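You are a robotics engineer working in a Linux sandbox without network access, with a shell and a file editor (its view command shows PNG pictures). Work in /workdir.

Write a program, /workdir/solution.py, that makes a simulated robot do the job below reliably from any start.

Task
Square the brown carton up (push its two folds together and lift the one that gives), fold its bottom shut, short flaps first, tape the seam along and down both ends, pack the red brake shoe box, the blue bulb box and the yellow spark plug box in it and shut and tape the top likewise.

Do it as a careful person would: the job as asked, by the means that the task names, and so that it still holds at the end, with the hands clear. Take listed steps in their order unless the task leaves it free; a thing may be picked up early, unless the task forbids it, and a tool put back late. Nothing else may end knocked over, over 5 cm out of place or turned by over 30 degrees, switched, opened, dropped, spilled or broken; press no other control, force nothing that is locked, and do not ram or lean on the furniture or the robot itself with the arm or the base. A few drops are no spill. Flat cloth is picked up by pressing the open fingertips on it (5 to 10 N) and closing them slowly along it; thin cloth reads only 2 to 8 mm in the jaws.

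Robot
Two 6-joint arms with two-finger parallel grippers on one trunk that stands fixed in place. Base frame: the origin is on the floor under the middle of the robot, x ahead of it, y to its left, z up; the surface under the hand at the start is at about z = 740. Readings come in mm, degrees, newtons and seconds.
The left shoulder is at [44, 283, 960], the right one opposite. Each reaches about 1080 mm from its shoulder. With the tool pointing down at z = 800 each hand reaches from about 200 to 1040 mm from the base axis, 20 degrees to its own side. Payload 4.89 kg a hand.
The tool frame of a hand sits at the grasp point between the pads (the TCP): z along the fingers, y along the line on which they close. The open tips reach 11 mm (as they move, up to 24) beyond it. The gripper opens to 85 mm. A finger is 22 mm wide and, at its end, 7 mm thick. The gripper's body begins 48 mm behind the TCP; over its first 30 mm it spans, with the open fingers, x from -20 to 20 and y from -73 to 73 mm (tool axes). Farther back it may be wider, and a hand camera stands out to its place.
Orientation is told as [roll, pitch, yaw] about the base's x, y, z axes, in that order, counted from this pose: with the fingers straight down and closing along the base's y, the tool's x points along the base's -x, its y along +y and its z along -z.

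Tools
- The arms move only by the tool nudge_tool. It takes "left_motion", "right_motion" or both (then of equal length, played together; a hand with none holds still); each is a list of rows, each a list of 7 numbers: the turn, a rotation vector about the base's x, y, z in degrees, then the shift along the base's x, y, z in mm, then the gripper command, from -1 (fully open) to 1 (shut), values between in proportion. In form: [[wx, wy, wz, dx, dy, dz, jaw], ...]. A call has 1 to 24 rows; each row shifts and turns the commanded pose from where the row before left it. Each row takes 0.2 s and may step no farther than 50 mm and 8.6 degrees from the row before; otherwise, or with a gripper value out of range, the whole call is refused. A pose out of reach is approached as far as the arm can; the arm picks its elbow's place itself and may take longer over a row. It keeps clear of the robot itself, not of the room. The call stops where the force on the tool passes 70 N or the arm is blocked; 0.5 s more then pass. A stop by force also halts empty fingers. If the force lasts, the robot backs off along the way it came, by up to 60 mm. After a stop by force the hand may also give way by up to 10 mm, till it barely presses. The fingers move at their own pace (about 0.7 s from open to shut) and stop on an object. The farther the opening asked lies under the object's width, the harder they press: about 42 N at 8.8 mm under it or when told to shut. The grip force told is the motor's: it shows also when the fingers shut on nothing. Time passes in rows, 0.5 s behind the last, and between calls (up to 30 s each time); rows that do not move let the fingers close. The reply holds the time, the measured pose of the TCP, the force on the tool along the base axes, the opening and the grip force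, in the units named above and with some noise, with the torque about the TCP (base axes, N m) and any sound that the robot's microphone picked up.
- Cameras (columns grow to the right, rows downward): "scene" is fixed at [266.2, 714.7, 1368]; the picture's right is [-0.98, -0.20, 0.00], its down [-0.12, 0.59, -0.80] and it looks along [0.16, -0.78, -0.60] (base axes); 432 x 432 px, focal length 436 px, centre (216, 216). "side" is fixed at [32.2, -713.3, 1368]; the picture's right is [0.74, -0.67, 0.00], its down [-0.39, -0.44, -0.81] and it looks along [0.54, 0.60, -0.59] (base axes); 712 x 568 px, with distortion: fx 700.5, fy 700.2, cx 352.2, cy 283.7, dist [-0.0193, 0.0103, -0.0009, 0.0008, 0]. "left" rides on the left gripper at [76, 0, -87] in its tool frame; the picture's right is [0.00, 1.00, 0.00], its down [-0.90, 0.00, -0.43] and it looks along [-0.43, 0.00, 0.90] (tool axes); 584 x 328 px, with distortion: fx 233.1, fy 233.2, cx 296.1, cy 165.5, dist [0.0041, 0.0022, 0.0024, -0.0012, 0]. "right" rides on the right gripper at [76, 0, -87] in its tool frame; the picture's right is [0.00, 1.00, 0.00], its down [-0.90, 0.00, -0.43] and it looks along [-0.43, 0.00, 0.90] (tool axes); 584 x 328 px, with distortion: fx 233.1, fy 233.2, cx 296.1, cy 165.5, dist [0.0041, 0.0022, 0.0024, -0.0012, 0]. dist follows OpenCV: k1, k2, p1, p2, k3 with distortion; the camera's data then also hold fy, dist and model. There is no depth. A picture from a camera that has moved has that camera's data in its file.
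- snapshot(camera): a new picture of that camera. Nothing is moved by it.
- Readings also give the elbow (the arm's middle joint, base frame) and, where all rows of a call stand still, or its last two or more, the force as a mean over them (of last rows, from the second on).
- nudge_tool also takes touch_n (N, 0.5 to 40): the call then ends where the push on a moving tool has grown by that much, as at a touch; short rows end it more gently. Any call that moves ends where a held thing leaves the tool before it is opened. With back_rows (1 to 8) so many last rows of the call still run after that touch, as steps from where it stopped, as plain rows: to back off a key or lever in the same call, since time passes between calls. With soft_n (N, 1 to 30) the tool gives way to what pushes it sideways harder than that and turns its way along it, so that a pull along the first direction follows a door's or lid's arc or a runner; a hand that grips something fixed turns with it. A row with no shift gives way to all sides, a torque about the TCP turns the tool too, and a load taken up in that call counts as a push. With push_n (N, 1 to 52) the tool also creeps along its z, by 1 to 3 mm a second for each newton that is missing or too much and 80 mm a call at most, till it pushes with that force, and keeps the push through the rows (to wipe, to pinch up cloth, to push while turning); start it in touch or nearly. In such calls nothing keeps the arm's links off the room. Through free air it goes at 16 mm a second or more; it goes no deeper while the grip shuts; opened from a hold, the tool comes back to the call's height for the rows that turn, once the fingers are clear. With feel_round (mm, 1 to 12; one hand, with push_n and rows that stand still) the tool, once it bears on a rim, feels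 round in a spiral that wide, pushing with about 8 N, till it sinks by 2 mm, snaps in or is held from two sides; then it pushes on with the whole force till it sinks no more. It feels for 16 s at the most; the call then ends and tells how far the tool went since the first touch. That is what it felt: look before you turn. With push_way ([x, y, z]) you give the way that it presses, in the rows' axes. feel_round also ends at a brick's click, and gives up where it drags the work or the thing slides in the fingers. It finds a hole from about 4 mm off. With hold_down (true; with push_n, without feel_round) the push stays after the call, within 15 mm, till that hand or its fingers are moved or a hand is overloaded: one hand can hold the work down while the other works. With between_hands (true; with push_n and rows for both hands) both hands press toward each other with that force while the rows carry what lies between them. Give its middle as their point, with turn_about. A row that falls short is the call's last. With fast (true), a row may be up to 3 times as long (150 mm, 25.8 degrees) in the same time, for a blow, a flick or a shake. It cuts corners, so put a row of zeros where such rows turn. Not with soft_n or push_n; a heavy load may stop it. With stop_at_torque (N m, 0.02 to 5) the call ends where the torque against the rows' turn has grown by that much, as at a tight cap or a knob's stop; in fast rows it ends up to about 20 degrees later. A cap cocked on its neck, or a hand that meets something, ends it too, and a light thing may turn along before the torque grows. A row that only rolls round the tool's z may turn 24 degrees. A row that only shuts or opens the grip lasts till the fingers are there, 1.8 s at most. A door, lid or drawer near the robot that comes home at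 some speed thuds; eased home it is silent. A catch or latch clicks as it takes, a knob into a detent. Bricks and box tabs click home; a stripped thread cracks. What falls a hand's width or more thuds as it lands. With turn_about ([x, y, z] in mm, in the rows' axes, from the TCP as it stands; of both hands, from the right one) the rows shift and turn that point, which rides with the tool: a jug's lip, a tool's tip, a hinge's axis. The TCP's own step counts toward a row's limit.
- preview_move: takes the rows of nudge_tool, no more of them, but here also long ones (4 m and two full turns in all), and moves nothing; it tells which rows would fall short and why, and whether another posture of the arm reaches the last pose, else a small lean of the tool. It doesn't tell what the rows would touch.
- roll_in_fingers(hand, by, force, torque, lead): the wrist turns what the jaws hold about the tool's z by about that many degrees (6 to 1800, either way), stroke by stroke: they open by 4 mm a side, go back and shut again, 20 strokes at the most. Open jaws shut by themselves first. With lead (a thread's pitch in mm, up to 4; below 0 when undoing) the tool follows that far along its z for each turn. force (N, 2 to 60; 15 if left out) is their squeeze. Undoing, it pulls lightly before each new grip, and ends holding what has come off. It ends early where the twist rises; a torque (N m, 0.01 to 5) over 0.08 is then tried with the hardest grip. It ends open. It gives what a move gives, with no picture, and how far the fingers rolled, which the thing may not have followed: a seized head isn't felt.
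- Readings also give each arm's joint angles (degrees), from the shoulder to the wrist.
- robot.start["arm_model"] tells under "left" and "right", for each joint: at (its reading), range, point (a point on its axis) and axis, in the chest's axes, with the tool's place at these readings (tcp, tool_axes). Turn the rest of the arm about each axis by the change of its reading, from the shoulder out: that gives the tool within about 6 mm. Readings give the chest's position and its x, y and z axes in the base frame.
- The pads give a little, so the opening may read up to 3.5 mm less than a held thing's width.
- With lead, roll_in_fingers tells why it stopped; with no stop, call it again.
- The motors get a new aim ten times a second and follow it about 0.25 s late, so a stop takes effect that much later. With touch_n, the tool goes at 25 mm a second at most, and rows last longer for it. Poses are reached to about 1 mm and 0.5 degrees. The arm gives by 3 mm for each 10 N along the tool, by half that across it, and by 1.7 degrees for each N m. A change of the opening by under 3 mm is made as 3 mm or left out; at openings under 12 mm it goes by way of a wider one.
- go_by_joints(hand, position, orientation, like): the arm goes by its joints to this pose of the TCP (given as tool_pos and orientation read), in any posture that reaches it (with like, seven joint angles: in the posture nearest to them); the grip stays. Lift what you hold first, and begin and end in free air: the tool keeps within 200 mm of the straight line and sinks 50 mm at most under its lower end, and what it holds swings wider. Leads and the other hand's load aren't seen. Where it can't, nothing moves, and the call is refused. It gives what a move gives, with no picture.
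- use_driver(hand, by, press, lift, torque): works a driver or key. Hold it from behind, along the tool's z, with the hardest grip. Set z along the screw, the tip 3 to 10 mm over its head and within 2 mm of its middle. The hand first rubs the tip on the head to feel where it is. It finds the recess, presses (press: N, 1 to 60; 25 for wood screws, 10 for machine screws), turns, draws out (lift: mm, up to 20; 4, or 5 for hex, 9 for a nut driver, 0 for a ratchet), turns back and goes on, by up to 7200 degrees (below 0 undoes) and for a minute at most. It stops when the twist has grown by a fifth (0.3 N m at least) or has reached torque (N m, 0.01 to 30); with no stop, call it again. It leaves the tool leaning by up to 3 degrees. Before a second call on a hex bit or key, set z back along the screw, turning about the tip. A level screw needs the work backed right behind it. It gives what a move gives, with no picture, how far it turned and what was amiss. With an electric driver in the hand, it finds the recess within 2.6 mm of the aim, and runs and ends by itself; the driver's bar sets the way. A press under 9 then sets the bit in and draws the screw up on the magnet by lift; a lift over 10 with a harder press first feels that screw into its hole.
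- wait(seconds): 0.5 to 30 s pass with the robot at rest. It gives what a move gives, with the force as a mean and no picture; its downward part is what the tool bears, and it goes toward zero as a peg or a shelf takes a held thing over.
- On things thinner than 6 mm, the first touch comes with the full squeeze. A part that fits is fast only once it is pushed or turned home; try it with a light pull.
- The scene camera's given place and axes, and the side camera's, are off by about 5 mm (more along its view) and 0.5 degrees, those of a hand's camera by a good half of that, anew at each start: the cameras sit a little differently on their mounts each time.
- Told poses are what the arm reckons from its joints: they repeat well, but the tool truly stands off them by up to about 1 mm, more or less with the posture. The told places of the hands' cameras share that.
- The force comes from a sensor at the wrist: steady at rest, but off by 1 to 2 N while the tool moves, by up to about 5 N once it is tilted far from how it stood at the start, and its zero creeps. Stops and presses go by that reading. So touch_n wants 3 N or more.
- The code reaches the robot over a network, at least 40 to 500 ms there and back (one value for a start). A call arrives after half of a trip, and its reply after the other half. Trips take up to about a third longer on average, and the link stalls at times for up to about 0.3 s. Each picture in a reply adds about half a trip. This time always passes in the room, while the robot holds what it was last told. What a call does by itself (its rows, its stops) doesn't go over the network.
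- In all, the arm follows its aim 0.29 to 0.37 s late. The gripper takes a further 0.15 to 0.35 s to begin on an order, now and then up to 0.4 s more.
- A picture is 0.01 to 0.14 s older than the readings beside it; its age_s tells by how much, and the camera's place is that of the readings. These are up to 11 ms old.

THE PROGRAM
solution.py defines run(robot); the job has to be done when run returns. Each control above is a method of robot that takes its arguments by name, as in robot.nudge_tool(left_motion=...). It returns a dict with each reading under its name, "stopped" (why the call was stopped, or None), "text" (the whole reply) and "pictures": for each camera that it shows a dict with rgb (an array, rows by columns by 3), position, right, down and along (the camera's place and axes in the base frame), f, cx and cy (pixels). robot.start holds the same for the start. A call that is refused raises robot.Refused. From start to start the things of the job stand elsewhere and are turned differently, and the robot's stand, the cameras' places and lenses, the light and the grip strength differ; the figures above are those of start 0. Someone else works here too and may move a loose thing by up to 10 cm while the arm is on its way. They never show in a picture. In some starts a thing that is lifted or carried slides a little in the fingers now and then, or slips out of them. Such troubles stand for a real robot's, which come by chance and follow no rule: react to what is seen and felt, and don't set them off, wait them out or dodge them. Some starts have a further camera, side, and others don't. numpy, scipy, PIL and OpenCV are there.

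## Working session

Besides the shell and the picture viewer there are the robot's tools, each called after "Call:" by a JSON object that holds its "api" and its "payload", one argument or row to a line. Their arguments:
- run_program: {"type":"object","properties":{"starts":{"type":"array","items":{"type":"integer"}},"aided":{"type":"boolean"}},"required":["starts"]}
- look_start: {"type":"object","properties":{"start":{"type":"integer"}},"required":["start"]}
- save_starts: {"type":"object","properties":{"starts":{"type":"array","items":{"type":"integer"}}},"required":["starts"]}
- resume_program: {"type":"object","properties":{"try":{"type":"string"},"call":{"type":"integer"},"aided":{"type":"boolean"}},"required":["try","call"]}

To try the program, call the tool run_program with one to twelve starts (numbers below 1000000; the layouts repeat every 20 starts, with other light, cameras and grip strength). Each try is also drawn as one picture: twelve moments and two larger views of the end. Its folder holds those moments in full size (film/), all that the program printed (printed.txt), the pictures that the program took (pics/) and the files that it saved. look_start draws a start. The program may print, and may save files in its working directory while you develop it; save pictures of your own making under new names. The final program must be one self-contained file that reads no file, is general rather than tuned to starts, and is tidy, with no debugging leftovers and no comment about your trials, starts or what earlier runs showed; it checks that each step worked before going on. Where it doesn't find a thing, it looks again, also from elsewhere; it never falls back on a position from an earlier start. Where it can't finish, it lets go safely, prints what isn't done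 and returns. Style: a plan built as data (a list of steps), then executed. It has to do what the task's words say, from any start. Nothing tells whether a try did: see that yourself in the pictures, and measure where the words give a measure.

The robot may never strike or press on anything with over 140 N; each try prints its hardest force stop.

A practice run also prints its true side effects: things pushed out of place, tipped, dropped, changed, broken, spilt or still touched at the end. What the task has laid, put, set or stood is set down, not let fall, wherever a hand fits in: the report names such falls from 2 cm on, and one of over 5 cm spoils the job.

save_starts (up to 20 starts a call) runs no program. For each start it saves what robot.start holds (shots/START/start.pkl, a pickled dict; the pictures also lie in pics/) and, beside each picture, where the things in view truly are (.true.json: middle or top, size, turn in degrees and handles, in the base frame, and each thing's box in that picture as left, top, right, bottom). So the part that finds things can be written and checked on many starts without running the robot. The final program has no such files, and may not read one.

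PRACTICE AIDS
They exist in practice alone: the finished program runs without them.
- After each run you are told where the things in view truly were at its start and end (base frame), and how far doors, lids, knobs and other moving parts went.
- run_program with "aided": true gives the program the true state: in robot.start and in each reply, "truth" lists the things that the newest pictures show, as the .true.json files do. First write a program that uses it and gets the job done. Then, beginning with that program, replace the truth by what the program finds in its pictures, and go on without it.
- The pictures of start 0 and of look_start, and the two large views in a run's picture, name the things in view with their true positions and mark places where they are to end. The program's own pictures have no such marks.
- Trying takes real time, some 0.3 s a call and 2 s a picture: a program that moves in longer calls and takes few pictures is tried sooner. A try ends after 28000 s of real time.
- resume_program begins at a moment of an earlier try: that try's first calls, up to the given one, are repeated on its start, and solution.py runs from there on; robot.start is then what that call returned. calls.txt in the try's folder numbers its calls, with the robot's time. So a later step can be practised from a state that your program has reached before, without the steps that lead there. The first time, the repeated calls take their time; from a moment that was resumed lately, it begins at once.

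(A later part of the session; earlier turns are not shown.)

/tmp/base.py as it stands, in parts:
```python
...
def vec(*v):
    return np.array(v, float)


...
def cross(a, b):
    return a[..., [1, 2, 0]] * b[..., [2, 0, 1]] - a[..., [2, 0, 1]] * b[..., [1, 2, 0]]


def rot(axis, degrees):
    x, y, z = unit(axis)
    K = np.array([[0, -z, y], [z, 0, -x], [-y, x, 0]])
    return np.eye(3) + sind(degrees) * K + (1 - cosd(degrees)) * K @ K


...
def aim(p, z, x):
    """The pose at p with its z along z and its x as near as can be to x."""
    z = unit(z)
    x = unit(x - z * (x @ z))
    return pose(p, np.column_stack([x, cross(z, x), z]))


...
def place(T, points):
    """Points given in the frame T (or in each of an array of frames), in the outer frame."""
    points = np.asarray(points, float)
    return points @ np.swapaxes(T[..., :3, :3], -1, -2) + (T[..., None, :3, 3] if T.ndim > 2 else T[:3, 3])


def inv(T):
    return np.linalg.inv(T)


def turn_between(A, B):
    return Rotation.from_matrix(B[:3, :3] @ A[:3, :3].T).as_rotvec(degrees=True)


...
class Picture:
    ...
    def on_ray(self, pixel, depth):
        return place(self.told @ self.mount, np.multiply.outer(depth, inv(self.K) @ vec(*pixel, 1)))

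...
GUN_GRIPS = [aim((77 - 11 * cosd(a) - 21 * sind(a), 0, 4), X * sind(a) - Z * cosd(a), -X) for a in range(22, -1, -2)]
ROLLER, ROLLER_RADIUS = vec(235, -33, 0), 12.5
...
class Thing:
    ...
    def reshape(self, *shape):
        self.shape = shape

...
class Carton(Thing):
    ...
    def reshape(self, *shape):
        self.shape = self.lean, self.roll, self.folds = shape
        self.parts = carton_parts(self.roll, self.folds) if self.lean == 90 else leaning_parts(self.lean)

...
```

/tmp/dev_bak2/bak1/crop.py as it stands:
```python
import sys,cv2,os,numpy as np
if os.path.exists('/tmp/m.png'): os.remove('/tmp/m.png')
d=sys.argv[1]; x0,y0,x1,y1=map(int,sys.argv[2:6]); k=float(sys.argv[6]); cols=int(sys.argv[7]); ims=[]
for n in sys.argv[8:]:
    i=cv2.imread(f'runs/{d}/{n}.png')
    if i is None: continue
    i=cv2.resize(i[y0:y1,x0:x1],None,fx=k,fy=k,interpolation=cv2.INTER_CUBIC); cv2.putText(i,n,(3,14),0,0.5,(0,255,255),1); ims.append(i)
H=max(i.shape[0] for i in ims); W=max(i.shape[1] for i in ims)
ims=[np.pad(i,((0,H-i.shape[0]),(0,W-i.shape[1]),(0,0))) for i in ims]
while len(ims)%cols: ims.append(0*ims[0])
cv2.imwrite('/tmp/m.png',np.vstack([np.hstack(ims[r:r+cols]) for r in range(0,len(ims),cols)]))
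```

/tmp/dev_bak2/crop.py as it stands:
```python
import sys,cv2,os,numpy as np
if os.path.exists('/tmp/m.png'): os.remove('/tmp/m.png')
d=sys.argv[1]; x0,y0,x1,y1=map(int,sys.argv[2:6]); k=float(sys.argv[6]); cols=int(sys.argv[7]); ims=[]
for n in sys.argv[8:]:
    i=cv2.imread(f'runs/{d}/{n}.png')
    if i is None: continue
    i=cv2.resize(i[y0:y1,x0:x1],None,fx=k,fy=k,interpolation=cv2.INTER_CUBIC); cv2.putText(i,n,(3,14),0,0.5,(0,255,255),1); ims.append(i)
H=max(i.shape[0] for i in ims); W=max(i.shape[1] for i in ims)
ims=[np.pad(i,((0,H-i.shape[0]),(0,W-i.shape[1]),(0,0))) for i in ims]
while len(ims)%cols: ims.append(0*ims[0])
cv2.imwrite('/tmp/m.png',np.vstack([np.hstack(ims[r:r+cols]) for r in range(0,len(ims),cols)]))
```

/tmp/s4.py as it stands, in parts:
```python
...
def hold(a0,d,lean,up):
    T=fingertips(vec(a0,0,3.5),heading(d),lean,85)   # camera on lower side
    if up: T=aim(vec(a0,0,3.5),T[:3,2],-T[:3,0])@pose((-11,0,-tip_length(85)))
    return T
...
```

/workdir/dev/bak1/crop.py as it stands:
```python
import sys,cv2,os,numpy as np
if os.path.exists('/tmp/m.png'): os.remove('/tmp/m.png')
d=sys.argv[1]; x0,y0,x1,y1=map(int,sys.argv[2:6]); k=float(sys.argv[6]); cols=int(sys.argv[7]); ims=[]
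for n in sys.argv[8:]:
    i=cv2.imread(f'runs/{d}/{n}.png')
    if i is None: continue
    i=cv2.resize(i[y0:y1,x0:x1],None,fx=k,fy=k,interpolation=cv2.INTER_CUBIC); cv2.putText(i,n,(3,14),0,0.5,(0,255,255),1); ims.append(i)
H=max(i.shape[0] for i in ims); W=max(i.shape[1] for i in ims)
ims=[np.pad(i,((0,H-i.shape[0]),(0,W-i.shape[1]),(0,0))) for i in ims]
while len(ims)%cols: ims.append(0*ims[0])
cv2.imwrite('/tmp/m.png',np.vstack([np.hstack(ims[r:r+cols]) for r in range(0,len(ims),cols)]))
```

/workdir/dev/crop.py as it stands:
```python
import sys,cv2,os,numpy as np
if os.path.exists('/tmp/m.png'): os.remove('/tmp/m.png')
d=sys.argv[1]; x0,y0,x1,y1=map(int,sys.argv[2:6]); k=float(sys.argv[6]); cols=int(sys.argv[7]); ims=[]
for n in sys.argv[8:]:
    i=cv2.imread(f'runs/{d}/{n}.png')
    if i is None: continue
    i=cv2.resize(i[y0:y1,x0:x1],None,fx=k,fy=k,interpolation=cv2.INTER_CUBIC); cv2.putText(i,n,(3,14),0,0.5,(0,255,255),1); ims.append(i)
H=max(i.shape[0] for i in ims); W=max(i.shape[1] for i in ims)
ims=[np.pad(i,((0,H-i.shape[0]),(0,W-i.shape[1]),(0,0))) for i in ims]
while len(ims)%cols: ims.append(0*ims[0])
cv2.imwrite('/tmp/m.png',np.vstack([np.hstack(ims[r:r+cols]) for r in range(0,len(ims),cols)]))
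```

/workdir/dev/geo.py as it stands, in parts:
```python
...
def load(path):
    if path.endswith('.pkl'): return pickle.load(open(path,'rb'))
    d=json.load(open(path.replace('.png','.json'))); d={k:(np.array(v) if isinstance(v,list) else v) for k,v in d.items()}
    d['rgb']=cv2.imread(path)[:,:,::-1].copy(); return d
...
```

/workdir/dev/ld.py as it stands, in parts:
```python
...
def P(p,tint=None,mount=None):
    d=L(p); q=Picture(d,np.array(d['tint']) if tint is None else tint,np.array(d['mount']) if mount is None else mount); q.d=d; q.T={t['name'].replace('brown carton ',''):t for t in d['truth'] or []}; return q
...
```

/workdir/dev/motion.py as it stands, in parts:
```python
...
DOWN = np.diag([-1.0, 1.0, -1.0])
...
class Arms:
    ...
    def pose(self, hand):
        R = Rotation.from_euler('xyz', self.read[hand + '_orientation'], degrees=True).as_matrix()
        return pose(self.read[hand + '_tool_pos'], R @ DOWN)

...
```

View /tmp/m.png

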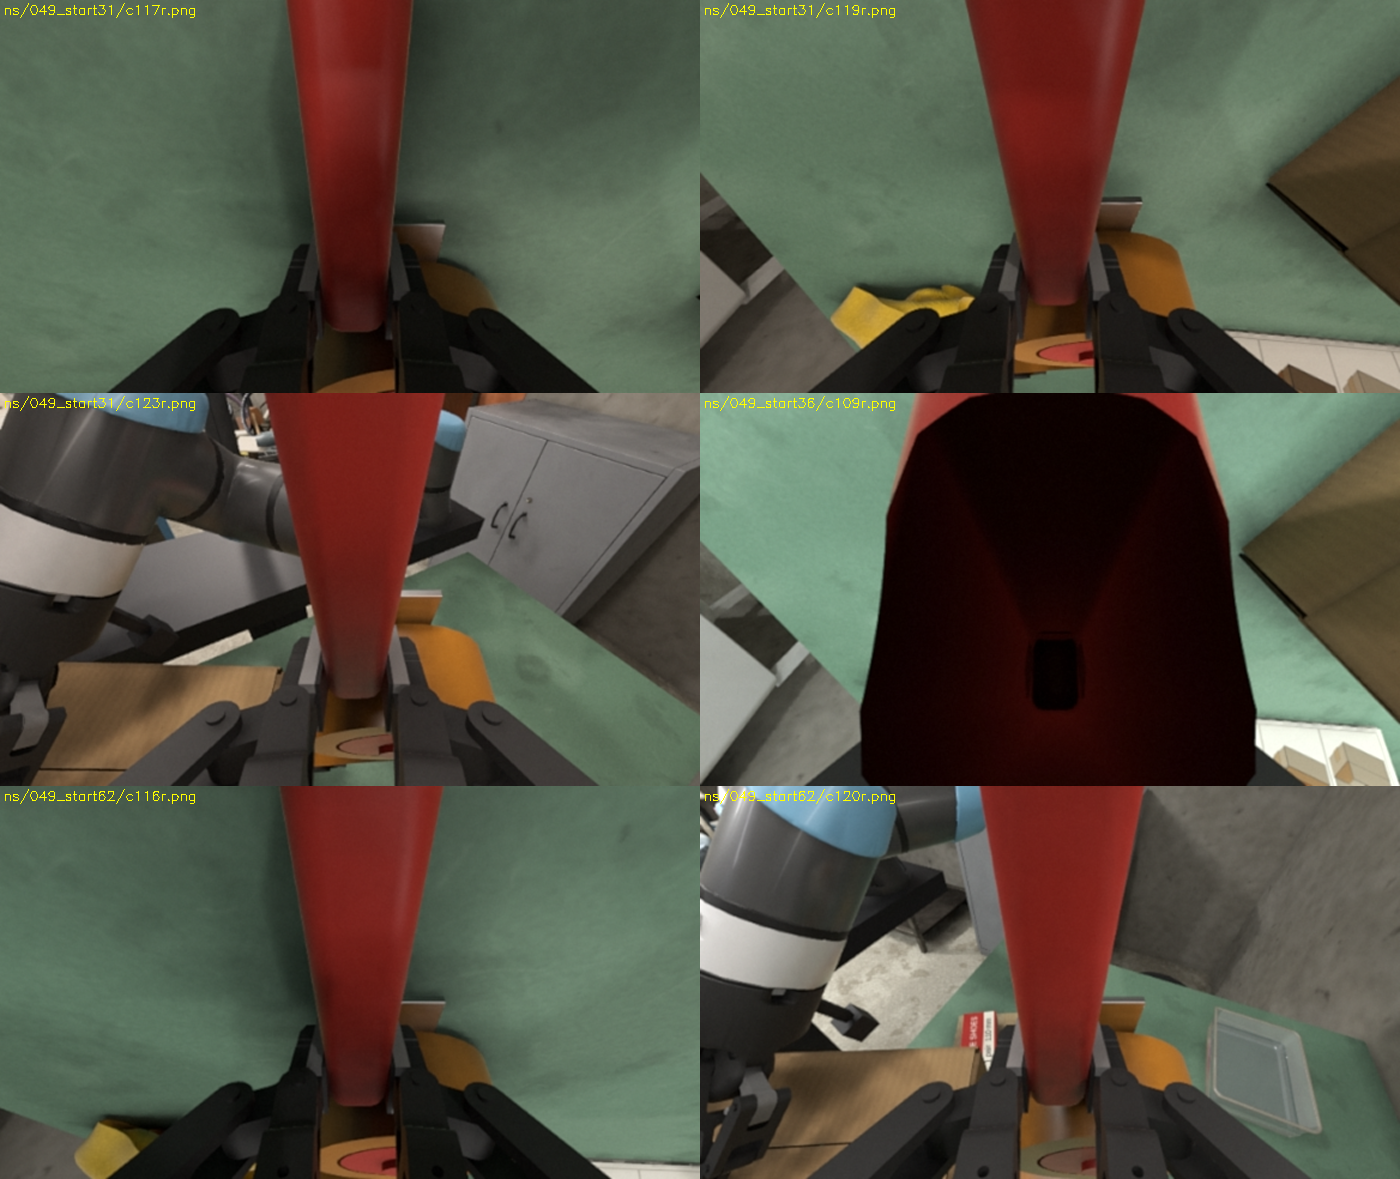

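```bash
cd /workdir; cat dev/ld.py | head -30; cat > dev/t_hold.py <<'E'
import glob,json,sys
exec(open('dev/ld.py').read())
def handle_frame(picture,tool,dbg=None):
    rows=np.arange(10,170); middle=int(picture.K[0,2])
    widths=picture.hues['red'][rows,170:420].sum(1)
    line=np.polyfit(rows,widths,1)
    for _ in range(3):
        miss=widths-np.polyval(line,rows); line=np.polyfit(rows,widths,1,w=1/(0.5+np.abs(miss)))
    roll_shows=np.percentile(picture.blueness[200:,middle-14:middle+15],20,axis=1)<-0.15
    end=200+np.argmax(roll_shows)
    a,b=(place(inv(tool),picture.on_ray((middle,row),picture.K[0,0]*20/np.polyval(line,row))) for row in (100,end))
    if dbg is not None: dbg+=[end,round(np.std(widths-np.polyval(line,rows)),1)]
    return aim(b*(1,0,1),cross(b-a,Y)*(1,0,1),(b-a)*(1,0,1))
for d in sorted(glob.glob('runs/04[5-9]_start*')+glob.glob('runs/05*')):
    F0=None;last=0
    for f in sorted(glob.glob(d+'/c*r.json')):
        j=json.load(open(f)); r=j['read']
        if not 18<r['right_grip_width']<25: F0=None; continue
        t=[t for t in j['truth'] or [] if t['name']=='red tape gun']
        if not t: continue
        t=t[0]; tool=pose(r['right_tool_pos'],Rotation.from_euler('xyz',r['right_orientation'],degrees=True).as_matrix()@DOWN)
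        p=P(f[:-5]); dbg=[]; F=handle_frame(p,tool,dbg)
        Q=place(inv(tool),[t['centre'],t['handles'][0]]); g=GUN_GRIPS[3]
        model=lambda p:pose(g[:3,3]+(p[1],0,p[2]),rot(Y,p[0])@g[:3,:3])
        true=model(optimize.least_squares(lambda p:(place(inv(model(p)),[(93.3,17.2,0),(0,0,0)])-Q).ravel(),[0,0,0]).x)
        if F0 is None: F0,H0=F,true
        H=H0@F0@inv(F)
        fm=lambda H:np.round([turn_between(H0,H)[1],*(H-H0)[[0,2],3]],1).tolist()
        print(f[5:-5],'true',fm(true),'est',fm(H),'roller err',np.round(place(H@inv(true),ROLLER)-ROLLER,1)[[0,2]],dbg)
E
python3 dev/t_hold.py
```

```text
import sys,json,pickle,time,glob; exec(open('/tmp/base.py').read())
def L(p):
    d=json.load(open(p+'.json')); d={k:(np.array(v) if k in('position','right','down','along','dist') else v) for k,v in d.items()}; d['rgb']=cv2.imread(p+'.png')[:,:,::-1].copy()
    d['hidden']=[]; h=d.get('hand')
    if h in HANDS and 'read' in d:
        r=d['read']; T=pose(r[h+'_tool_pos'],Rotation.from_euler('xyz',r[h+'_orientation'],degrees=True).as_matrix()@DOWN); w=r[h+'_grip_width']; H=hand_parts(w)
        if h=='left' and r[h+'_finger_force']>10:
            k=min(BOX_SIZES,key=lambda k:abs(BOX_SIZES[k][1]-w)); H+=[place(inv(box_grip(k,BOX_SIZES[k])),centred(BOX_SIZES[k]))]
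        d['hidden']=[place(T,x) for x in H]
    return d
def P(p,tint=None,mount=None):
    d=L(p); q=Picture(d,np.array(d['tint']) if tint is None else tint,np.array(d['mount']) if mount is None else mount); q.d=d; q.T={t['name'].replace('brown carton ',''):t for t in d['truth'] or []}; return q
COL={'table':(0,160,0),'card':(200,150,90),'wood':(240,220,170),'tape':(255,120,0),'red':(255,0,0),'blue':(0,0,255),'yellow':(255,255,0),'grey':(70,70,70),'white':(255,255,255)}
def hueimg(p): return np.uint8(sum(p.hues[k][...,None]*np.array(c) for k,c in COL.items()).clip(0,255))
def draw(p,parts,col=(255,0,255),img=None,k=1):
    img=cv2.resize(p.rgb,None,fx=k,fy=k,interpolation=cv2.INTER_CUBIC) if img is None else img
    for _,pts in parts: cv2.polylines(img,[cv2.convexHull(np.int32(np.clip(((p.project(pts)+.5)*k-.5)*16,-1e5,1e5)))],True,col,1,cv2.LINE_AA,4)
    return img
def show(ims,cols=2):
    ims=list(ims)
    while len(ims)%cols: ims.append(0*ims[0])
    cv2.imwrite('/tmp/m.png',np.vstack([np.hstack(ims[r:r+cols]) for r in range(0,len(ims),cols)])[:,:,::-1])
045_start14/c369r true [0.0, 0.0, 0.0] est [0.0, 0.0, 0.0] roller err [-0. -0.] [np.int64(275), np.float64(0.3)]
045_start14/c371r true [-3.3, -0.8, -0.2] est [-3.5, -9.7, 0.1] roller err [-8.8  1.1] [np.int64(275), np.float64(0.3)]
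045_start14/c375r true [-3.6, -2.0, -0.2] est [-4.1, -1.4, 0.5] roller err [0.6 2. ] [np.int64(273), np.float64(1.0)]
045_start14/c434r true [-6.6, -3.6, -0.8] est [-6.4, -19.7, 0.2] roller err [-16.1   0.5] [np.int64(276), np.float64(0.9)]
046_start20/c122r true [0.0, 0.0, 0.0] est [0.0, -0.0, 0.0] roller err [0. 0.] [np.int64(265), np.float64(0.3)]
046_start20/c124r true [-5.7, -2.6, -0.8] est [-5.6, -9.2, -1.0] roller err [-6.6 -0.4] [np.int64(266), np.float64(0.3)]
046_start20/c128r true [-6.1, -2.8, -0.2] est [1.3, 38.4, -13.2] roller err [ 39.3 -35.8] [np.int64(265), np.float64(6.9)]
046_start22/c198r true [0.0, 0.0, 0.0] est [-0.0, 0.0, -0.0] roller err [0. 0.] [np.int64(266), np.float64(0.4)]
046_start22/c200r true [-0.9, -0.5, -0.2] est [-0.5, -1.1, 0.1] roller err [-0.6 -0.9] [np.int64(266), np.float64(0.3)]
046_start22/c206r true [-0.5, -0.3, 0.3] est [-0.7, -1.2, 0.4] roller err [-0.9  0.7] [np.int64(266), np.float64(0.3)]
046_start24/c119r true [0.0, 0.0, 0.0] est [0.0, 0.0, 0.0] roller err [-0. -0.] [np.int64(266), np.float64(0.3)]
046_start24/c121r true [-0.2, 0.1, 0.3] est [0.2, 2.1, -0.0] roller err [ 1.9 -1.4] [np.int64(265), np.float64(0.3)]
046_start24/c125r true [0.3, 0.3, -0.3] est [1.4, 11.4, -3.2] roller err [11.  -6.3] [np.int64(265), np.float64(0.9)]
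046_start24/c181r true [-0.8, -0.7, -0.5] est [-1.1, -0.7, -0.3] roller err [0.1 0.9] [np.int64(266), np.float64(0.3)]
046_start24/c361r true [0.0, 0.0, 0.0] est [0.0, -0.0, 0.0] roller err [-0.  0.] [np.int64(264), np.float64(0.3)]
046_start24/c363r true [-0.1, -0.3, 0.5] est [0.0, -0.1, 0.3] roller err [ 0.2 -0.5] [np.int64(264), np.float64(0.3)]
046_start24/c367r true [0.3, 0.1, -0.3] est [0.2, 5.6, -1.3] roller err [ 5.5 -0.6] [np.int64(263), np.float64(1.3)]
046_start24/c424r true [-2.2, -1.8, -0.0] est [-1.9, -2.6, 0.1] roller err [-0.9 -0.8] [np.int64(264), np.float64(0.3)]
047_start42/c123r true [0.0, 0.0, 0.0] est [0.0, 0.0, -0.0] roller err [0. 0.] [np.int64(263), np.float64(0.4)]
047_start42/c125r true [-1.1, -0.9, -0.7] est [-0.9, -2.2, -0.2] roller err [-1.3 -0.1] [np.int64(263), np.float64(0.4)]
047_start42/c127r true [-2.0, -0.7, -0.2] est [-0.6, 4.3, -1.6] roller err [ 4.9 -5.6] [np.int64(263), np.float64(0.5)]
047_start42/c188r true [-3.7, -2.1, -0.3] est [-3.2, -6.1, 0.4] roller err [-4.1 -0.9] [np.int64(263), np.float64(0.4)]
047_start42/c214r true [0.0, 0.0, 0.0] est [0.0, 0.0, 0.0] roller err [0. 0.] [np.int64(261), np.float64(0.4)]
047_start42/c216r true [-3.4, -0.4, 0.0] est [-3.5, -7.0, 0.3] roller err [-6.6  0.4] [np.int64(262), np.float64(0.4)]
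047_start42/c218r true [-3.6, -1.0, -0.3] est [-3.0, 1.0, -1.0] roller err [ 2.  -2.4] [np.int64(261), np.float64(0.5)]
047_start42/c279r true [-5.1, -2.0, -0.4] est [-5.4, -12.7, 0.8] roller err [-10.7   2.3] [np.int64(262), np.float64(0.4)]
047_start42/c304r true [0.0, 0.0, 0.0] est [0.0, 0.0, 0.0] roller err [0. 0.] [np.int64(264), np.float64(0.4)]
047_start42/c306r true [-1.1, -0.1, -0.0] est [-1.0, -2.5, 0.9] roller err [-2.5  0.6] [np.int64(264), np.float64(0.4)]
047_start42/c309r true [-5.8, -3.6, -0.6] est [-5.4, -8.8, -0.7] roller err [-5.2 -1.6] [np.int64(267), np.float64(1.3)]
047_start42/c370r true [-7.6, -5.0, -1.1] est [-7.8, -25.2, 0.9] roller err [-20.2   2.7] [np.int64(266), np.float64(0.4)]
047_start42/c395r true [0.0, 0.0, 0.0] est [-0.0, 0.0, 0.0] roller err [-0. -0.] [np.int64(261), np.float64(0.4)]
047_start42/c397r true [0.1, -0.5, -0.1] est [0.3, -1.6, 0.3] roller err [-1.1 -0. ] [np.int64(262), np.float64(0.4)]
047_start42/c400r true [-0.5, -0.4, 0.5] est [0.8, 6.0, -2.1] roller err [ 6.3 -6.4] [np.int64(262), np.float64(0.5)]
047_start42/c455r true [-2.7, -3.7, -1.1] est [-3.0, -9.3, -0.4] roller err [-5.5  1.8] [np.int64(264), np.float64(0.4)]
047_start42/c657r true [0.0, 0.0, 0.0] est [0.0, 0.0, 0.0] roller err [ 0. -0.] [np.int64(260), np.float64(0.3)]
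047_start42/c659r true [-1.3, -0.4, 0.2] est [-1.0, -3.5, 0.4] roller err [-3.1 -0.6] [np.int64(261), np.float64(0.4)]
047_start42/c663r true [-1.1, -1.0, 0.1] est [-1.7, -4.5, 1.0] roller err [-3.5  2.8] [np.int64(261), np.float64(0.5)]
047_start42/c712r true [-1.7, -1.3, -0.5] est [-2.0, -6.5, 0.9] roller err [-5.2  2.2] [np.int64(261), np.float64(0.5)]
047_start42/c738r true [0.0, 0.0, 0.0] est [-0.0, 0.0, 0.0] roller err [ 0. -0.] [np.int64(262), np.float64(0.5)]
047_start42/c740r true [-0.7, -0.4, -0.0] est [-0.2, -1.3, 0.4] roller err [-0.9 -1. ] [np.int64(262), np.float64(0.4)]
047_start42/c743r true [-0.7, -0.6, -0.4] est [-1.6, -5.4, 1.1] roller err [-4.8  4.2] [np.int64(263), np.float64(0.4)]
047_start42/c792r true [-1.6, -0.8, -0.1] est [-1.3, -4.3, 0.4] roller err [-3.5 -0.3] [np.int64(263), np.float64(0.4)]
047_start42/c816r true [0.0, 0.0, 0.0] est [0.0, 0.0, 0.0] roller err [-0. -0.] [np.int64(261), np.float64(0.4)]
047_start42/c818r true [-0.8, -0.1, -0.1] est [-1.2, -2.0, 0.2] roller err [-1.9  1.5] [np.int64(261), np.float64(0.4)]
047_start42/c821r true [-1.1, 0.1, -0.2] est [-2.1, -5.6, 0.9] roller err [-5.7  4. ] [np.int64(262), np.float64(0.5)]
047_start42/c873r true [-2.3, -0.3, -0.2] est [-2.2, -5.7, 0.5] roller err [-5.5  0. ] [np.int64(262), np.float64(0.4)]
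047_start42/c899r true [0.0, 0.0, 0.0] est [0.0, -0.0, -0.0] roller err [0. 0.] [np.int64(261), np.float64(0.4)]
047_start42/c901r true [-1.0, 0.1, 0.4] est [-0.7, -1.2, -0.0] roller err [-1.3 -1.4] [np.int64(261), np.float64(0.4)]
047_start42/c904r true [-3.1, -2.4, -0.1] est [-3.5, -7.2, 0.4] roller err [-4.8  1.8] [np.int64(262), np.float64(0.6)]
047_start42/c951r true [-8.1, -5.2, -0.5] est [-8.6, -24.9, 1.3] roller err [-19.7   3.3] [np.int64(262), np.float64(0.6)]
049_start31/c117r true [0.0, 0.0, 0.0] est [-0.0, 0.0, 0.0] roller err [0. 0.] [np.int64(277), np.float64(0.3)]
049_start31/c119r true [-17.5, -5.8, 9.1] est [-17.2, -17.2, 11.2] roller err [-11.5   1. ] [np.int64(254), np.float64(0.5)]
049_start31/c123r true [-17.3, -6.3, 10.5] est [-14.5, 2.2, 7.4] roller err [  7.5 -11.9] [np.int64(254), np.float64(1.2)]
049_start31/c144r true [-20.4, -7.5, 8.7] est [-20.0, -22.6, 10.8] roller err [-15.2   1.1] [np.int64(254), np.float64(0.3)]
049_start31/c152r true [-21.0, -7.2, 8.9] est [-19.7, -21.6, 10.2] roller err [-14.7  -2.6] [np.int64(255), np.float64(0.3)]
049_start36/c107r true [0.0, 0.0, 0.0] est [0.0, 0.0, 0.0] roller err [0. 0.] [np.int64(264), np.float64(0.3)]
049_start36/c109r true [-30.4, -10.2, -3.6] est [43.3, 34.0, -91.1] roller err [ -89.  -265.5] [np.int64(268), np.float64(3.3)]
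049_start36/c113r true [-32.1, -13.7, -2.5] est [62.0, 1.6, -93.8] roller err [-188.  -278.7] [np.int64(275), np.float64(6.5)]
049_start57/c107r true [0.0, 0.0, 0.0] est [0.0, 0.0, 0.0] roller err [ 0. -0.] [np.int64(266), np.float64(0.4)]
049_start57/c109r true [-2.8, -1.4, 0.2] est [-3.2, -2.7, 0.8] roller err [-1.3  1.9] [np.int64(267), np.float64(0.3)]
049_start57/c112r true [-3.5, -1.6, -0.1] est [-0.8, 6.9, -4.5] roller err [  8.1 -12.8] [np.int64(268), np.float64(0.8)]
049_start57/c170r true [-18.0, -7.7, -1.3] est [-18.5, -29.4, 1.9] roller err [-21.7   4.7] [np.int64(273), np.float64(0.4)]
049_start57/c178r true [-19.1, -7.8, -2.0] est [-19.1, -28.5, 1.1] roller err [-20.7   3.1] [np.int64(273), np.float64(0.3)]
049_start57/c185r true [-21.4, -9.0, -1.8] est [-21.2, -36.9, 1.2] roller err [-28.    2.5] [np.int64(273), np.float64(0.4)]
049_start62/c116r true [0.0, 0.0, 0.0] est [0.0, 0.0, -0.0] roller err [ 0. -0.] [np.int64(266), np.float64(0.4)]
049_start62/c118r true [-0.2, 0.2, -0.0] est [-0.2, -3.3, 0.7] roller err [-3.4  0.7] [np.int64(267), np.float64(0.3)]
049_start62/c120r true [-0.2, 0.0, 0.4] est [0.9, 9.7, -2.3] roller err [ 9.5 -6.4] [np.int64(265), np.float64(0.8)]
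049_start62/c175r true [-1.2, -0.8, 0.0] est [-1.5, -4.4, 0.6] roller err [-3.6  1.5] [np.int64(267), np.float64(0.3)]
049_start62/c386r true [0.0, 0.0, 0.0] est [-0.0, 0.0, 0.0] roller err [0. 0.] [np.int64(266), np.float64(0.4)]
049_start62/c388r true [0.3, -0.4, -0.3] est [-0.1, -3.0, 0.6] roller err [-2.6  1.8] [np.int64(267), np.float64(0.3)]
049_start62/c391r true [0.2, -0.2, -0.3] est [-0.7, 0.2, 0.2] roller err [0.5 3.4] [np.int64(265), np.float64(0.5)]
049_start62/c452r true [-3.1, -2.9, -0.2] est [-3.7, -9.8, 0.6] roller err [-6.9  2.6] [np.int64(267), np.float64(0.4)]
```

```bash
cd /workdir; cat > dev/t_hold.py <<'E'
import glob,json,sys
exec(open('dev/ld.py').read())
def handle_edges(picture):
    rows,middle=np.arange(10,180),int(picture.K[0,2])
    slope=np.linalg.norm(ndimage.gaussian_filter(np.float32(picture.rgb),(1,1.2,0),order=(0,1,0)),axis=2)
    lines=[]
    for side in (-1,1):
        rough=middle+side*np.argmax(picture.hues['red'][rows,middle::side][:,20:]<0.5,1)+20*side
        rough=np.polyval(stats.siegelslopes(rough,rows),rows).round().astype(int)
        columns=rough[:,None]+np.arange(-4,5); w=slope[rows[:,None],columns]**4
        lines.append(stats.siegelslopes((w*columns).sum(1)/w.sum(1),rows))
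    return np.subtract(lines[1],lines[0])
from scipy import stats
data=[]
for d in sorted(glob.glob('runs/04[5-9]_start*')+glob.glob('runs/05*')):
    new=True
    for f in sorted(glob.glob(d+'/c*r.json')):
        j=json.load(open(f)); r=j['read']
        if not 18<r['right_grip_width']<25: new=True; continue
        t=[t for t in j['truth'] or [] if t['name']=='red tape gun']
        if not t: continue
        t=t[0]; tool=pose(r['right_tool_pos'],Rotation.from_euler('xyz',r['right_orientation'],degrees=True).as_matrix()@DOWN)
        p=P(f[:-5]); line=handle_edges(p); middle=int(p.K[0,2])
        roll_shows=np.percentile(p.blueness[200:,middle-14:middle+15],20,axis=1)<-0.15
        end=200+np.argmax(roll_shows)
        Q=place(inv(tool),[t['centre'],t['handles'][0]]); g=GUN_GRIPS[3]
        model=lambda p:pose(g[:3,3]+(p[1],0,p[2]),rot(Y,p[0])@g[:3,:3])
        true=model(optimize.least_squares(lambda p:(place(inv(model(p)),[(93.3,17.2,0),(0,0,0)])-Q).ravel(),[0,0,0]).x)
        data.append(dict(f=f[5:-5],new=new,line=line,end=end,true=true,K=p.K,cam=inv(tool)@p.told@p.mount)); new=False
pickle.dump(data,open('/tmp/hold.pkl','wb'))
E
python3 dev/t_hold.py; cat > /tmp/h2.py <<'E'
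exec(open('dev/ld.py').read()); D=pickle.load(open('/tmp/hold.pkl','rb'))
D=[d for d in D if not('start36' in d['f'] and not d['new'])]
def pt(d,row,depth): return place(d['cam'],depth*inv(d['K'])@vec(d['K'][0,2],row,1))*(1,0,1)
def frame(d,W,up):
    a,b=(pt(d,row,d['K'][0,0]*W/np.polyval(d['line'],row)) for row in (20,170))
    F=aim(a,cross(b-a,Y),b-a)
    if F[2,2]>0: F=aim(a,-cross(b-a,Y),b-a)
    e,f=place(inv(F),[pt(d,d['end'],0),pt(d,d['end'],100)])
    return F@pose(((e+(f-e)*(up-e[2])/(f-e)[2])[0],0,0))
def errs(p,pr=False):
    o=[]
    for d in D:
        F=frame(d,*p)
        if d['new']: F0,H0=F,d['true']; 
        H=H0@F0@inv(F); e=(place(H@inv(d['true']),ROLLER)-ROLLER)[[0,2]]; o.append(e)
        fm=lambda H:np.round([turn_between(H0,H)[1],*(H-H0)[[0,2],3]],1).tolist()
        if pr and (np.abs(e).max()>3 or d['new']): print(d['f'],'true',fm(d['true']),'est',fm(H),'err',np.round(e,1),d['end'],np.round((d['true']@F)[[0,2],3],1),np.round(turn_between(np.eye(4),d['true']@F),1)[1])
    return np.ravel(o)
r=optimize.least_squares(errs,[22,6],loss='soft_l1'); print(r.x); e=errs(r.x,True).reshape(-1,2); print(np.percentile(np.abs(e),[50,90,100],axis=0))
E
python3 /tmp/h2.py
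```

```text
[22.39894167  6.05176004]
045_start14/c369r true [0.0, 0.0, 0.0] est [0.0, 0.0, 0.0] err [ 0. -0.] 275 [67.9 11.2] -0.6
045_start14/c371r true [-3.3, -0.8, -0.2] est [-4.1, -4.7, 0.0] err [-3.8  2.9] 275 [71.9 10.8] 0.2
045_start14/c375r true [-3.6, -2.0, -0.2] est [-5.4, -3.0, 1.8] err [-0.9  7.5] 273 [69.   8.8] 1.1
046_start20/c122r true [0.0, 0.0, 0.0] est [-0.0, -0.0, -0.0] err [0. 0.] 265 [68.   9.1] -0.5
046_start20/c128r true [-6.1, -2.8, -0.2] est [-6.6, 0.8, -0.5] err [3.6 1.3] 265 [64.4  9.4] 0.0
046_start22/c198r true [0.0, 0.0, 0.0] est [0.0, 0.0, 0.0] err [ 0. -0.] 266 [71.2 11.7] 0.1
046_start22/c206r true [-0.5, -0.3, 0.3] est [-1.3, -2.8, 1.0] err [-2.5  3.2] 266 [73.8 10.8] 0.9
046_start24/c119r true [0.0, 0.0, 0.0] est [0.0, 0.0, 0.0] err [-0. -0.] 266 [73.6  8.2] 0.3
046_start24/c125r true [0.3, 0.3, -0.3] est [0.2, 4.9, -1.1] err [ 4.6 -0.4] 265 [69.  9.] 0.4
046_start24/c361r true [0.0, 0.0, 0.0] est [-0.0, 0.0, 0.0] err [-0.  0.] 264 [73.4  8.2] 0.3
046_start24/c367r true [0.3, 0.1, -0.3] est [-0.8, 0.7, 0.2] err [0.7 3.8] 263 [72.8  7.3] 1.4
047_start42/c123r true [0.0, 0.0, 0.0] est [-0.0, 0.0, 0.0] err [0. 0.] 263 [69.  12.3] -0.4
047_start42/c125r true [-1.1, -0.9, -0.7] est [-1.7, -4.3, 0.7] err [-3.4  3.2] 263 [72.5 10.8] 0.2
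047_start42/c214r true [0.0, 0.0, 0.0] est [-0.0, 0.0, 0.0] err [-0.  0.] 261 [68.6 12.2] -0.5
047_start42/c216r true [-3.4, -0.4, 0.0] est [-4.4, -5.3, 0.6] err [-4.9  3.4] 262 [73.6 11.4] 0.5
047_start42/c218r true [-3.6, -1.0, -0.3] est [-5.0, -6.0, 1.5] err [-4.9  6.3] 261 [73.7  9.9] 1.0
047_start42/c279r true [-5.1, -2.0, -0.4] est [-6.2, -6.5, 0.4] err [-4.4  4.3] 262 [73.2 11. ] 0.6
047_start42/c304r true [0.0, 0.0, 0.0] est [-0.0, 0.0, 0.0] err [-0. -0.] 264 [68.3 12.4] -0.4
047_start42/c306r true [-1.1, -0.1, -0.0] est [-1.7, -4.2, 1.6] err [-4.1  3.5] 264 [72.5 10.6] 0.2
047_start42/c395r true [0.0, 0.0, 0.0] est [0.0, 0.0, 0.0] err [ 0. -0.] 261 [69.1 12.1] -0.3
047_start42/c397r true [0.1, -0.5, -0.1] est [-0.6, -5.1, 1.5] err [-4.6  3.7] 262 [73.8 10.3] 0.4
047_start42/c455r true [-2.7, -3.7, -1.1] est [-3.7, -6.5, -0.4] err [-2.7  3.9] 264 [72.  11.1] 0.7
047_start42/c657r true [0.0, 0.0, 0.0] est [0.0, 0.0, -0.0] err [ 0. -0.] 260 [68.7 12.5] -0.4
047_start42/c659r true [-1.3, -0.4, 0.2] est [-1.8, -5.5, 1.2] err [-5.   2.7] 261 [73.8 11.4] 0.2
047_start42/c663r true [-1.1, -1.0, 0.1] est [-2.2, -6.5, 2.0] err [-5.4  5.5] 261 [74.3 10.2] 0.7
047_start42/c712r true [-1.7, -1.3, -0.5] est [-2.8, -7.1, 1.5] err [-5.8  5.3] 261 [74.7 10.1] 0.7
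047_start42/c738r true [0.0, 0.0, 0.0] est [0.0, 0.0, -0.0] err [ 0. -0.] 262 [69.2 12.3] -0.3
047_start42/c740r true [-0.7, -0.4, -0.0] est [-0.9, -3.9, 1.3] err [-3.5  2.1] 262 [72.8 10.9] -0.1
047_start42/c743r true [-0.7, -0.6, -0.4] est [-1.5, -4.5, 1.3] err [-3.9  4. ] 263 [73.2 10.4] 0.4
047_start42/c792r true [-1.6, -0.8, -0.1] est [-2.1, -6.0, 1.1] err [-5.2  3. ] 263 [74.5 10.8] 0.2
047_start42/c816r true [0.0, 0.0, 0.0] est [0.0, -0.0, 0.0] err [0. 0.] 261 [68.1 12.4] -0.4
047_start42/c818r true [-0.8, -0.1, -0.1] est [-2.0, -4.3, 1.2] err [-4.2  5.1] 261 [72.5 10.8] 0.9
047_start42/c821r true [-1.1, 0.1, -0.2] est [-2.3, -6.2, 1.6] err [-6.3  5.6] 262 [74.6 10.2] 0.8
047_start42/c873r true [-2.3, -0.3, -0.2] est [-3.0, -6.4, 1.1] err [-6.1  3.3] 262 [74.3 10.9] 0.2
047_start42/c899r true [0.0, 0.0, 0.0] est [0.0, 0.0, 0.0] err [0. 0.] 261 [69.5 12. ] -0.3
047_start42/c901r true [-1.0, 0.1, 0.4] est [-1.5, -4.1, 1.0] err [-4.2  2.3] 261 [73.8 11.3] 0.2
047_start42/c904r true [-3.1, -2.4, -0.1] est [-4.1, -7.0, 1.2] err [-4.5  4.6] 262 [74.2 10.4] 0.8
047_start42/c951r true [-8.1, -5.2, -0.5] est [-9.3, -5.3, -0.4] err [-0.1  3.8] 262 [69.8 11.6] 0.9
049_start31/c117r true [0.0, 0.0, 0.0] est [-0.0, -0.0, -0.0] err [ 0. -0.] 277 [75.3  6.7] 1.5
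049_start31/c119r true [-17.5, -5.8, 9.1] est [-16.1, -1.2, 7.2] err [ 4.2 -6.3] 254 [70.8  9. ] 0.1
049_start31/c123r true [-17.3, -6.3, 10.5] est [-15.3, 3.6, 7.1] err [ 9.2 -9.9] 254 [65.7 10.5] -0.5
049_start31/c144r true [-20.4, -7.5, 8.7] est [-19.3, -0.8, 6.3] err [ 6.3 -5.9] 254 [68.8  9.4] 0.4
049_start31/c152r true [-21.0, -7.2, 8.9] est [-19.2, -1.8, 6.1] err [ 4.9 -8.5] 255 [70.  10.1] -0.3
049_start36/c107r true [0.0, 0.0, 0.0] est [0.0, 0.0, 0.0] err [0. 0.] 264 [73.4  9. ] 0.1
049_start57/c107r true [0.0, 0.0, 0.0] est [-0.0, -0.0, 0.0] err [ 0. -0.] 266 [70.7 10.5] -0.2
049_start57/c109r true [-2.8, -1.4, 0.2] est [-4.0, -2.8, 0.9] err [-1.3  4.5] 267 [72.1  9.5] 1.1
049_start57/c185r true [-21.4, -9.0, -1.8] est [-21.7, -5.3, -3.7] err [ 3.7 -0.8] 273 [67.1 12.3] 0.2
049_start62/c116r true [0.0, 0.0, 0.0] est [0.0, 0.0, 0.0] err [ 0. -0.] 266 [68.4  9.4] -0.3
049_start62/c118r true [-0.2, 0.2, -0.0] est [-0.6, -4.9, 1.2] err [-5.   2.5] 267 [73.4  8.1] 0.2
049_start62/c386r true [0.0, 0.0, 0.0] est [0.0, 0.0, -0.0] err [-0.  0.] 266 [68.   9.6] -0.4
049_start62/c388r true [0.3, -0.4, -0.3] est [-0.6, -5.5, 1.4] err [-5.1  4.4] 267 [73.2  7.8] 0.4
049_start62/c391r true [0.2, -0.2, -0.3] est [-0.6, -0.7, 0.6] err [-0.5  3.6] 265 [68.5  8.5] 0.4
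049_start62/c452r true [-3.1, -2.9, -0.2] est [-4.2, -6.4, 0.5] err [-3.4  4.1] 267 [71.5  8.6] 0.6
[[2.12680713 2.19509269]
 [5.11969599 5.47018251]
 [9.18492198 9.85499561]]
```

```bash
cd /workdir; cat > dev/t_hold.py <<'E'
import glob,json,sys
exec(open('dev/ld.py').read())
from scipy import stats
def handle_edges(picture,mode,r0,r1):
    rows,middle=np.arange(r0,r1),int(picture.K[0,2]); rgb=np.float32(picture.rgb)
    img={'rgb':rgb,'rg':rgb[...,:1]-rgb[...,1:2],'gb':rgb[...,1:],'both':np.dstack([2*(rgb[...,0]-rgb[...,1]),rgb[...,1]])}[mode]
    slope=np.linalg.norm(ndimage.gaussian_filter(img,(1,1.2,0),order=(0,1,0)),axis=2)
    lines=[]
    for side in (-1,1):
        rough=middle+side*np.argmax(picture.hues['red'][rows,middle::side][:,20:]<0.5,1)+20*side
        rough=np.polyval(stats.siegelslopes(rough,rows),rows).round().astype(int)
        columns=rough[:,None]+np.arange(-4,5); w=slope[rows[:,None],columns]**4
        lines.append(stats.siegelslopes((w*columns).sum(1)/w.sum(1),rows))
    return np.subtract(lines[1],lines[0])
data=[]
for d in sorted(glob.glob('runs/04[5-9]_start*')+glob.glob('runs/05*')):
    new=True
    for f in sorted(glob.glob(d+'/c*r.json')):
        j=json.load(open(f)); r=j['read']
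        if not 18<r['right_grip_width']<25: new=True; continue
        t=[t for t in j['truth'] or [] if t['name']=='red tape gun']
        if not t: continue
        t=t[0]; tool=pose(r['right_tool_pos'],Rotation.from_euler('xyz',r['right_orientation'],degrees=True).as_matrix()@DOWN)
        p=P(f[:-5]); middle=int(p.K[0,2])
        lines={(m,a,b):handle_edges(p,m,a,b) for m in('rgb','rg','gb','both') for a,b in((10,180),(4,205))}
        roll_shows=np.percentile(p.blueness[200:,middle-14:middle+15],20,axis=1)<-0.15
        end=200+np.argmax(roll_shows)
        Q=place(inv(tool),[t['centre'],t['handles'][0]]); g=GUN_GRIPS[3]
        model=lambda p:pose(g[:3,3]+(p[1],0,p[2]),rot(Y,p[0])@g[:3,:3])
        true=model(optimize.least_squares(lambda p:(place(inv(model(p)),[(93.3,17.2,0),(0,0,0)])-Q).ravel(),[0,0,0]).x)
        data.append(dict(f=f[5:-5],new=new,lines=lines,end=end,true=true,K=p.K,cam=inv(tool)@p.told@p.mount)); new=False
pickle.dump(data,open('/tmp/hold.pkl','wb'))
E
python3 dev/t_hold.py; cat > /tmp/h2.py <<'E'
exec(open('dev/ld.py').read()); D=pickle.load(open('/tmp/hold.pkl','rb'))
D=[d for d in D if not('start36' in d['f'] and not d['new'])]
def pt(d,row,depth): return place(d['cam'],depth*inv(d['K'])@vec(d['K'][0,2],row,1))*(1,0,1)
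def hold(d,key,W,up,z0,x0):
    a,b=(pt(d,row,d['K'][0,0]*W/np.polyval(d['lines'][key],row)) for row in (20,170))
    F=aim(a,cross(b-a,Y),b-a)
    if F[2,2]>0: F=aim(a,-cross(b-a,Y),b-a)
    e,f=place(inv(F),[pt(d,d['end'],0),pt(d,d['end'],100)])
    return inv(F@pose(((e+(f-e)*(up-e[2])/(f-e)[2])[0]-x0,0,-z0)))
def errs(p,key,pr=False):
    o=[]
    for d in D:
        H=hold(d,key,*p); e=(place(H@inv(d['true']),ROLLER)-ROLLER)[[0,2]]; o.append([*e,3*turn_between(H,d['true'])[1]])
        if pr and (np.abs(e).max()>4): print(d['f'],'err',np.round(o[-1],1),d['end'])
    return np.ravel(o)
for key in D[0]['lines']:
    r=optimize.least_squares(errs,[22,6,10,72],loss='soft_l1',args=(key,)); e=errs(r.x,key,key[0]=='both' and key[1]==4).reshape(-1,3); print(key,r.x.round(1),np.percentile(np.abs(e),[50,90,100],axis=0).T.round(1).tolist())
E
python3 /tmp/h2.py
```

```text
('rgb', 10, 180) [19.4  3.6 15.3 60.7] [[1.4, 3.2, 4.9], [1.7, 4.6, 5.5], [1.1, 2.6, 4.5]]
('rgb', 4, 205) [19.6  3.8 15.1 61.5] [[1.4, 3.0, 4.3], [1.8, 4.3, 5.7], [1.0, 2.3, 4.0]]
('rg', 10, 180) [18.8  2.3 16.3 61.4] [[0.9, 3.0, 5.5], [1.1, 2.6, 7.6], [1.2, 2.3, 3.1]]
('rg', 4, 205) [18.4  2.  16.7 60.5] [[0.8, 2.5, 5.0], [1.1, 2.7, 7.4], [1.3, 2.4, 3.7]]
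('gb', 10, 180) [14.5  0.7 22.  41.4] [[1.6, 4.7, 10.5], [2.7, 6.1, 10.8], [2.3, 5.9, 9.0]]
('gb', 4, 205) [14.9  1.2 20.9 42.3] [[1.6, 5.0, 9.6], [2.1, 5.7, 11.9], [2.3, 5.5, 8.2]]
('both', 10, 180) [18.7  2.2 16.4 61.1] [[0.8, 2.8, 5.5], [1.1, 2.8, 7.9], [1.3, 2.4, 3.3]]
047_start42/c127r err [ 1.8 -4.  -1.3] 263
047_start42/c400r err [ 2.3 -4.3 -0.5] 262
049_start57/c112r err [ 4.2 -7.8 -2.2] 268
049_start62/c120r err [ 5.1 -1.7 -0.7] 265
('both', 4, 205) [18.3  2.  16.8 59.8] [[0.9, 2.9, 5.1], [1.1, 2.9, 7.8], [1.4, 2.6, 4.0]]
```

```bash
cd /workdir; cat >> /tmp/h2.py <<'E'
key=('rg',4,205)
r=optimize.least_squares(lambda p:errs([p[0],0,p[1],p[2]],key),[18,16,60],loss='soft_l1'); p=r.x; e=errs([p[0],0,p[1],p[2]],key,True).reshape(-1,3); print(key,r.x.round(1),np.percentile(np.abs(e),[50,90,100],axis=0).T.round(1).tolist())
r=optimize.least_squares(lambda p:errs([20,p[0],p[1],p[2]],key),[3,16,60],loss='soft_l1'); p=r.x; e=errs([20,*p],key,True).reshape(-1,3); print(key,r.x.round(1),np.percentile(np.abs(e),[50,90,100],axis=0).T.round(1).tolist())
E
python3 /tmp/h2.py | tail -22; python3 dev/crop.py 2>&1 | tail -3
```

```text
('rg', 10, 180) [18.8  2.3 16.3 61.4] [[0.9, 3.0, 5.5], [1.1, 2.6, 7.6], [1.2, 2.3, 3.1]]
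('rg', 4, 205) [18.4  2.  16.7 60.5] [[0.8, 2.5, 5.0], [1.1, 2.7, 7.4], [1.3, 2.4, 3.7]]
('gb', 10, 180) [14.5  0.7 22.  41.4] [[1.6, 4.7, 10.5], [2.7, 6.1, 10.8], [2.3, 5.9, 9.0]]
('gb', 4, 205) [14.9  1.2 20.9 42.3] [[1.6, 5.0, 9.6], [2.1, 5.7, 11.9], [2.3, 5.5, 8.2]]
('both', 10, 180) [18.7  2.2 16.4 61.1] [[0.8, 2.8, 5.5], [1.1, 2.8, 7.9], [1.3, 2.4, 3.3]]
047_start42/c127r err [ 1.8 -4.  -1.3] 263
047_start42/c400r err [ 2.3 -4.3 -0.5] 262
049_start57/c112r err [ 4.2 -7.8 -2.2] 268
049_start62/c120r err [ 5.1 -1.7 -0.7] 265
('both', 4, 205) [18.3  2.  16.8 59.8] [[0.9, 2.9, 5.1], [1.1, 2.9, 7.8], [1.4, 2.6, 4.0]]
045_start14/c434r err [-6.2  1.5 -0.5] 276
046_start20/c124r err [-2.1  4.   1.3] 266
047_start42/c400r err [ 2.5 -4.4 -0.4] 262
049_start57/c112r err [ 4.6 -8.9 -2.1] 268
049_start62/c120r err [ 4.9 -1.6 -0.7] 265
049_start62/c391r err [4.1 0.9 1. ] 265
('rg', 4, 205) [16.7 20.2 55.7] [[0.9, 2.8, 6.2], [1.3, 2.9, 8.9], [1.3, 2.4, 3.7]]
046_start20/c128r err [4.3 0.8 0.1] 265
049_start57/c112r err [ 5.1 -6.1 -2.1] 268
049_start62/c120r err [ 5.5 -1.4 -0.7] 265
049_start62/c391r err [4.4 1.1 1. ] 265
('rg', 4, 205) [ 2.7 13.6 67.9] [[1.0, 2.5, 5.5], [1.1, 2.7, 6.1], [1.3, 2.4, 3.7]]
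    d=sys.argv[1]; x0,y0,x1,y1=map(int,sys.argv[2:6]); k=float(sys.argv[6]); cols=int(sys.argv[7]); ims=[]
      ~~~~~~~~^^^
IndexError: list index out of range
```

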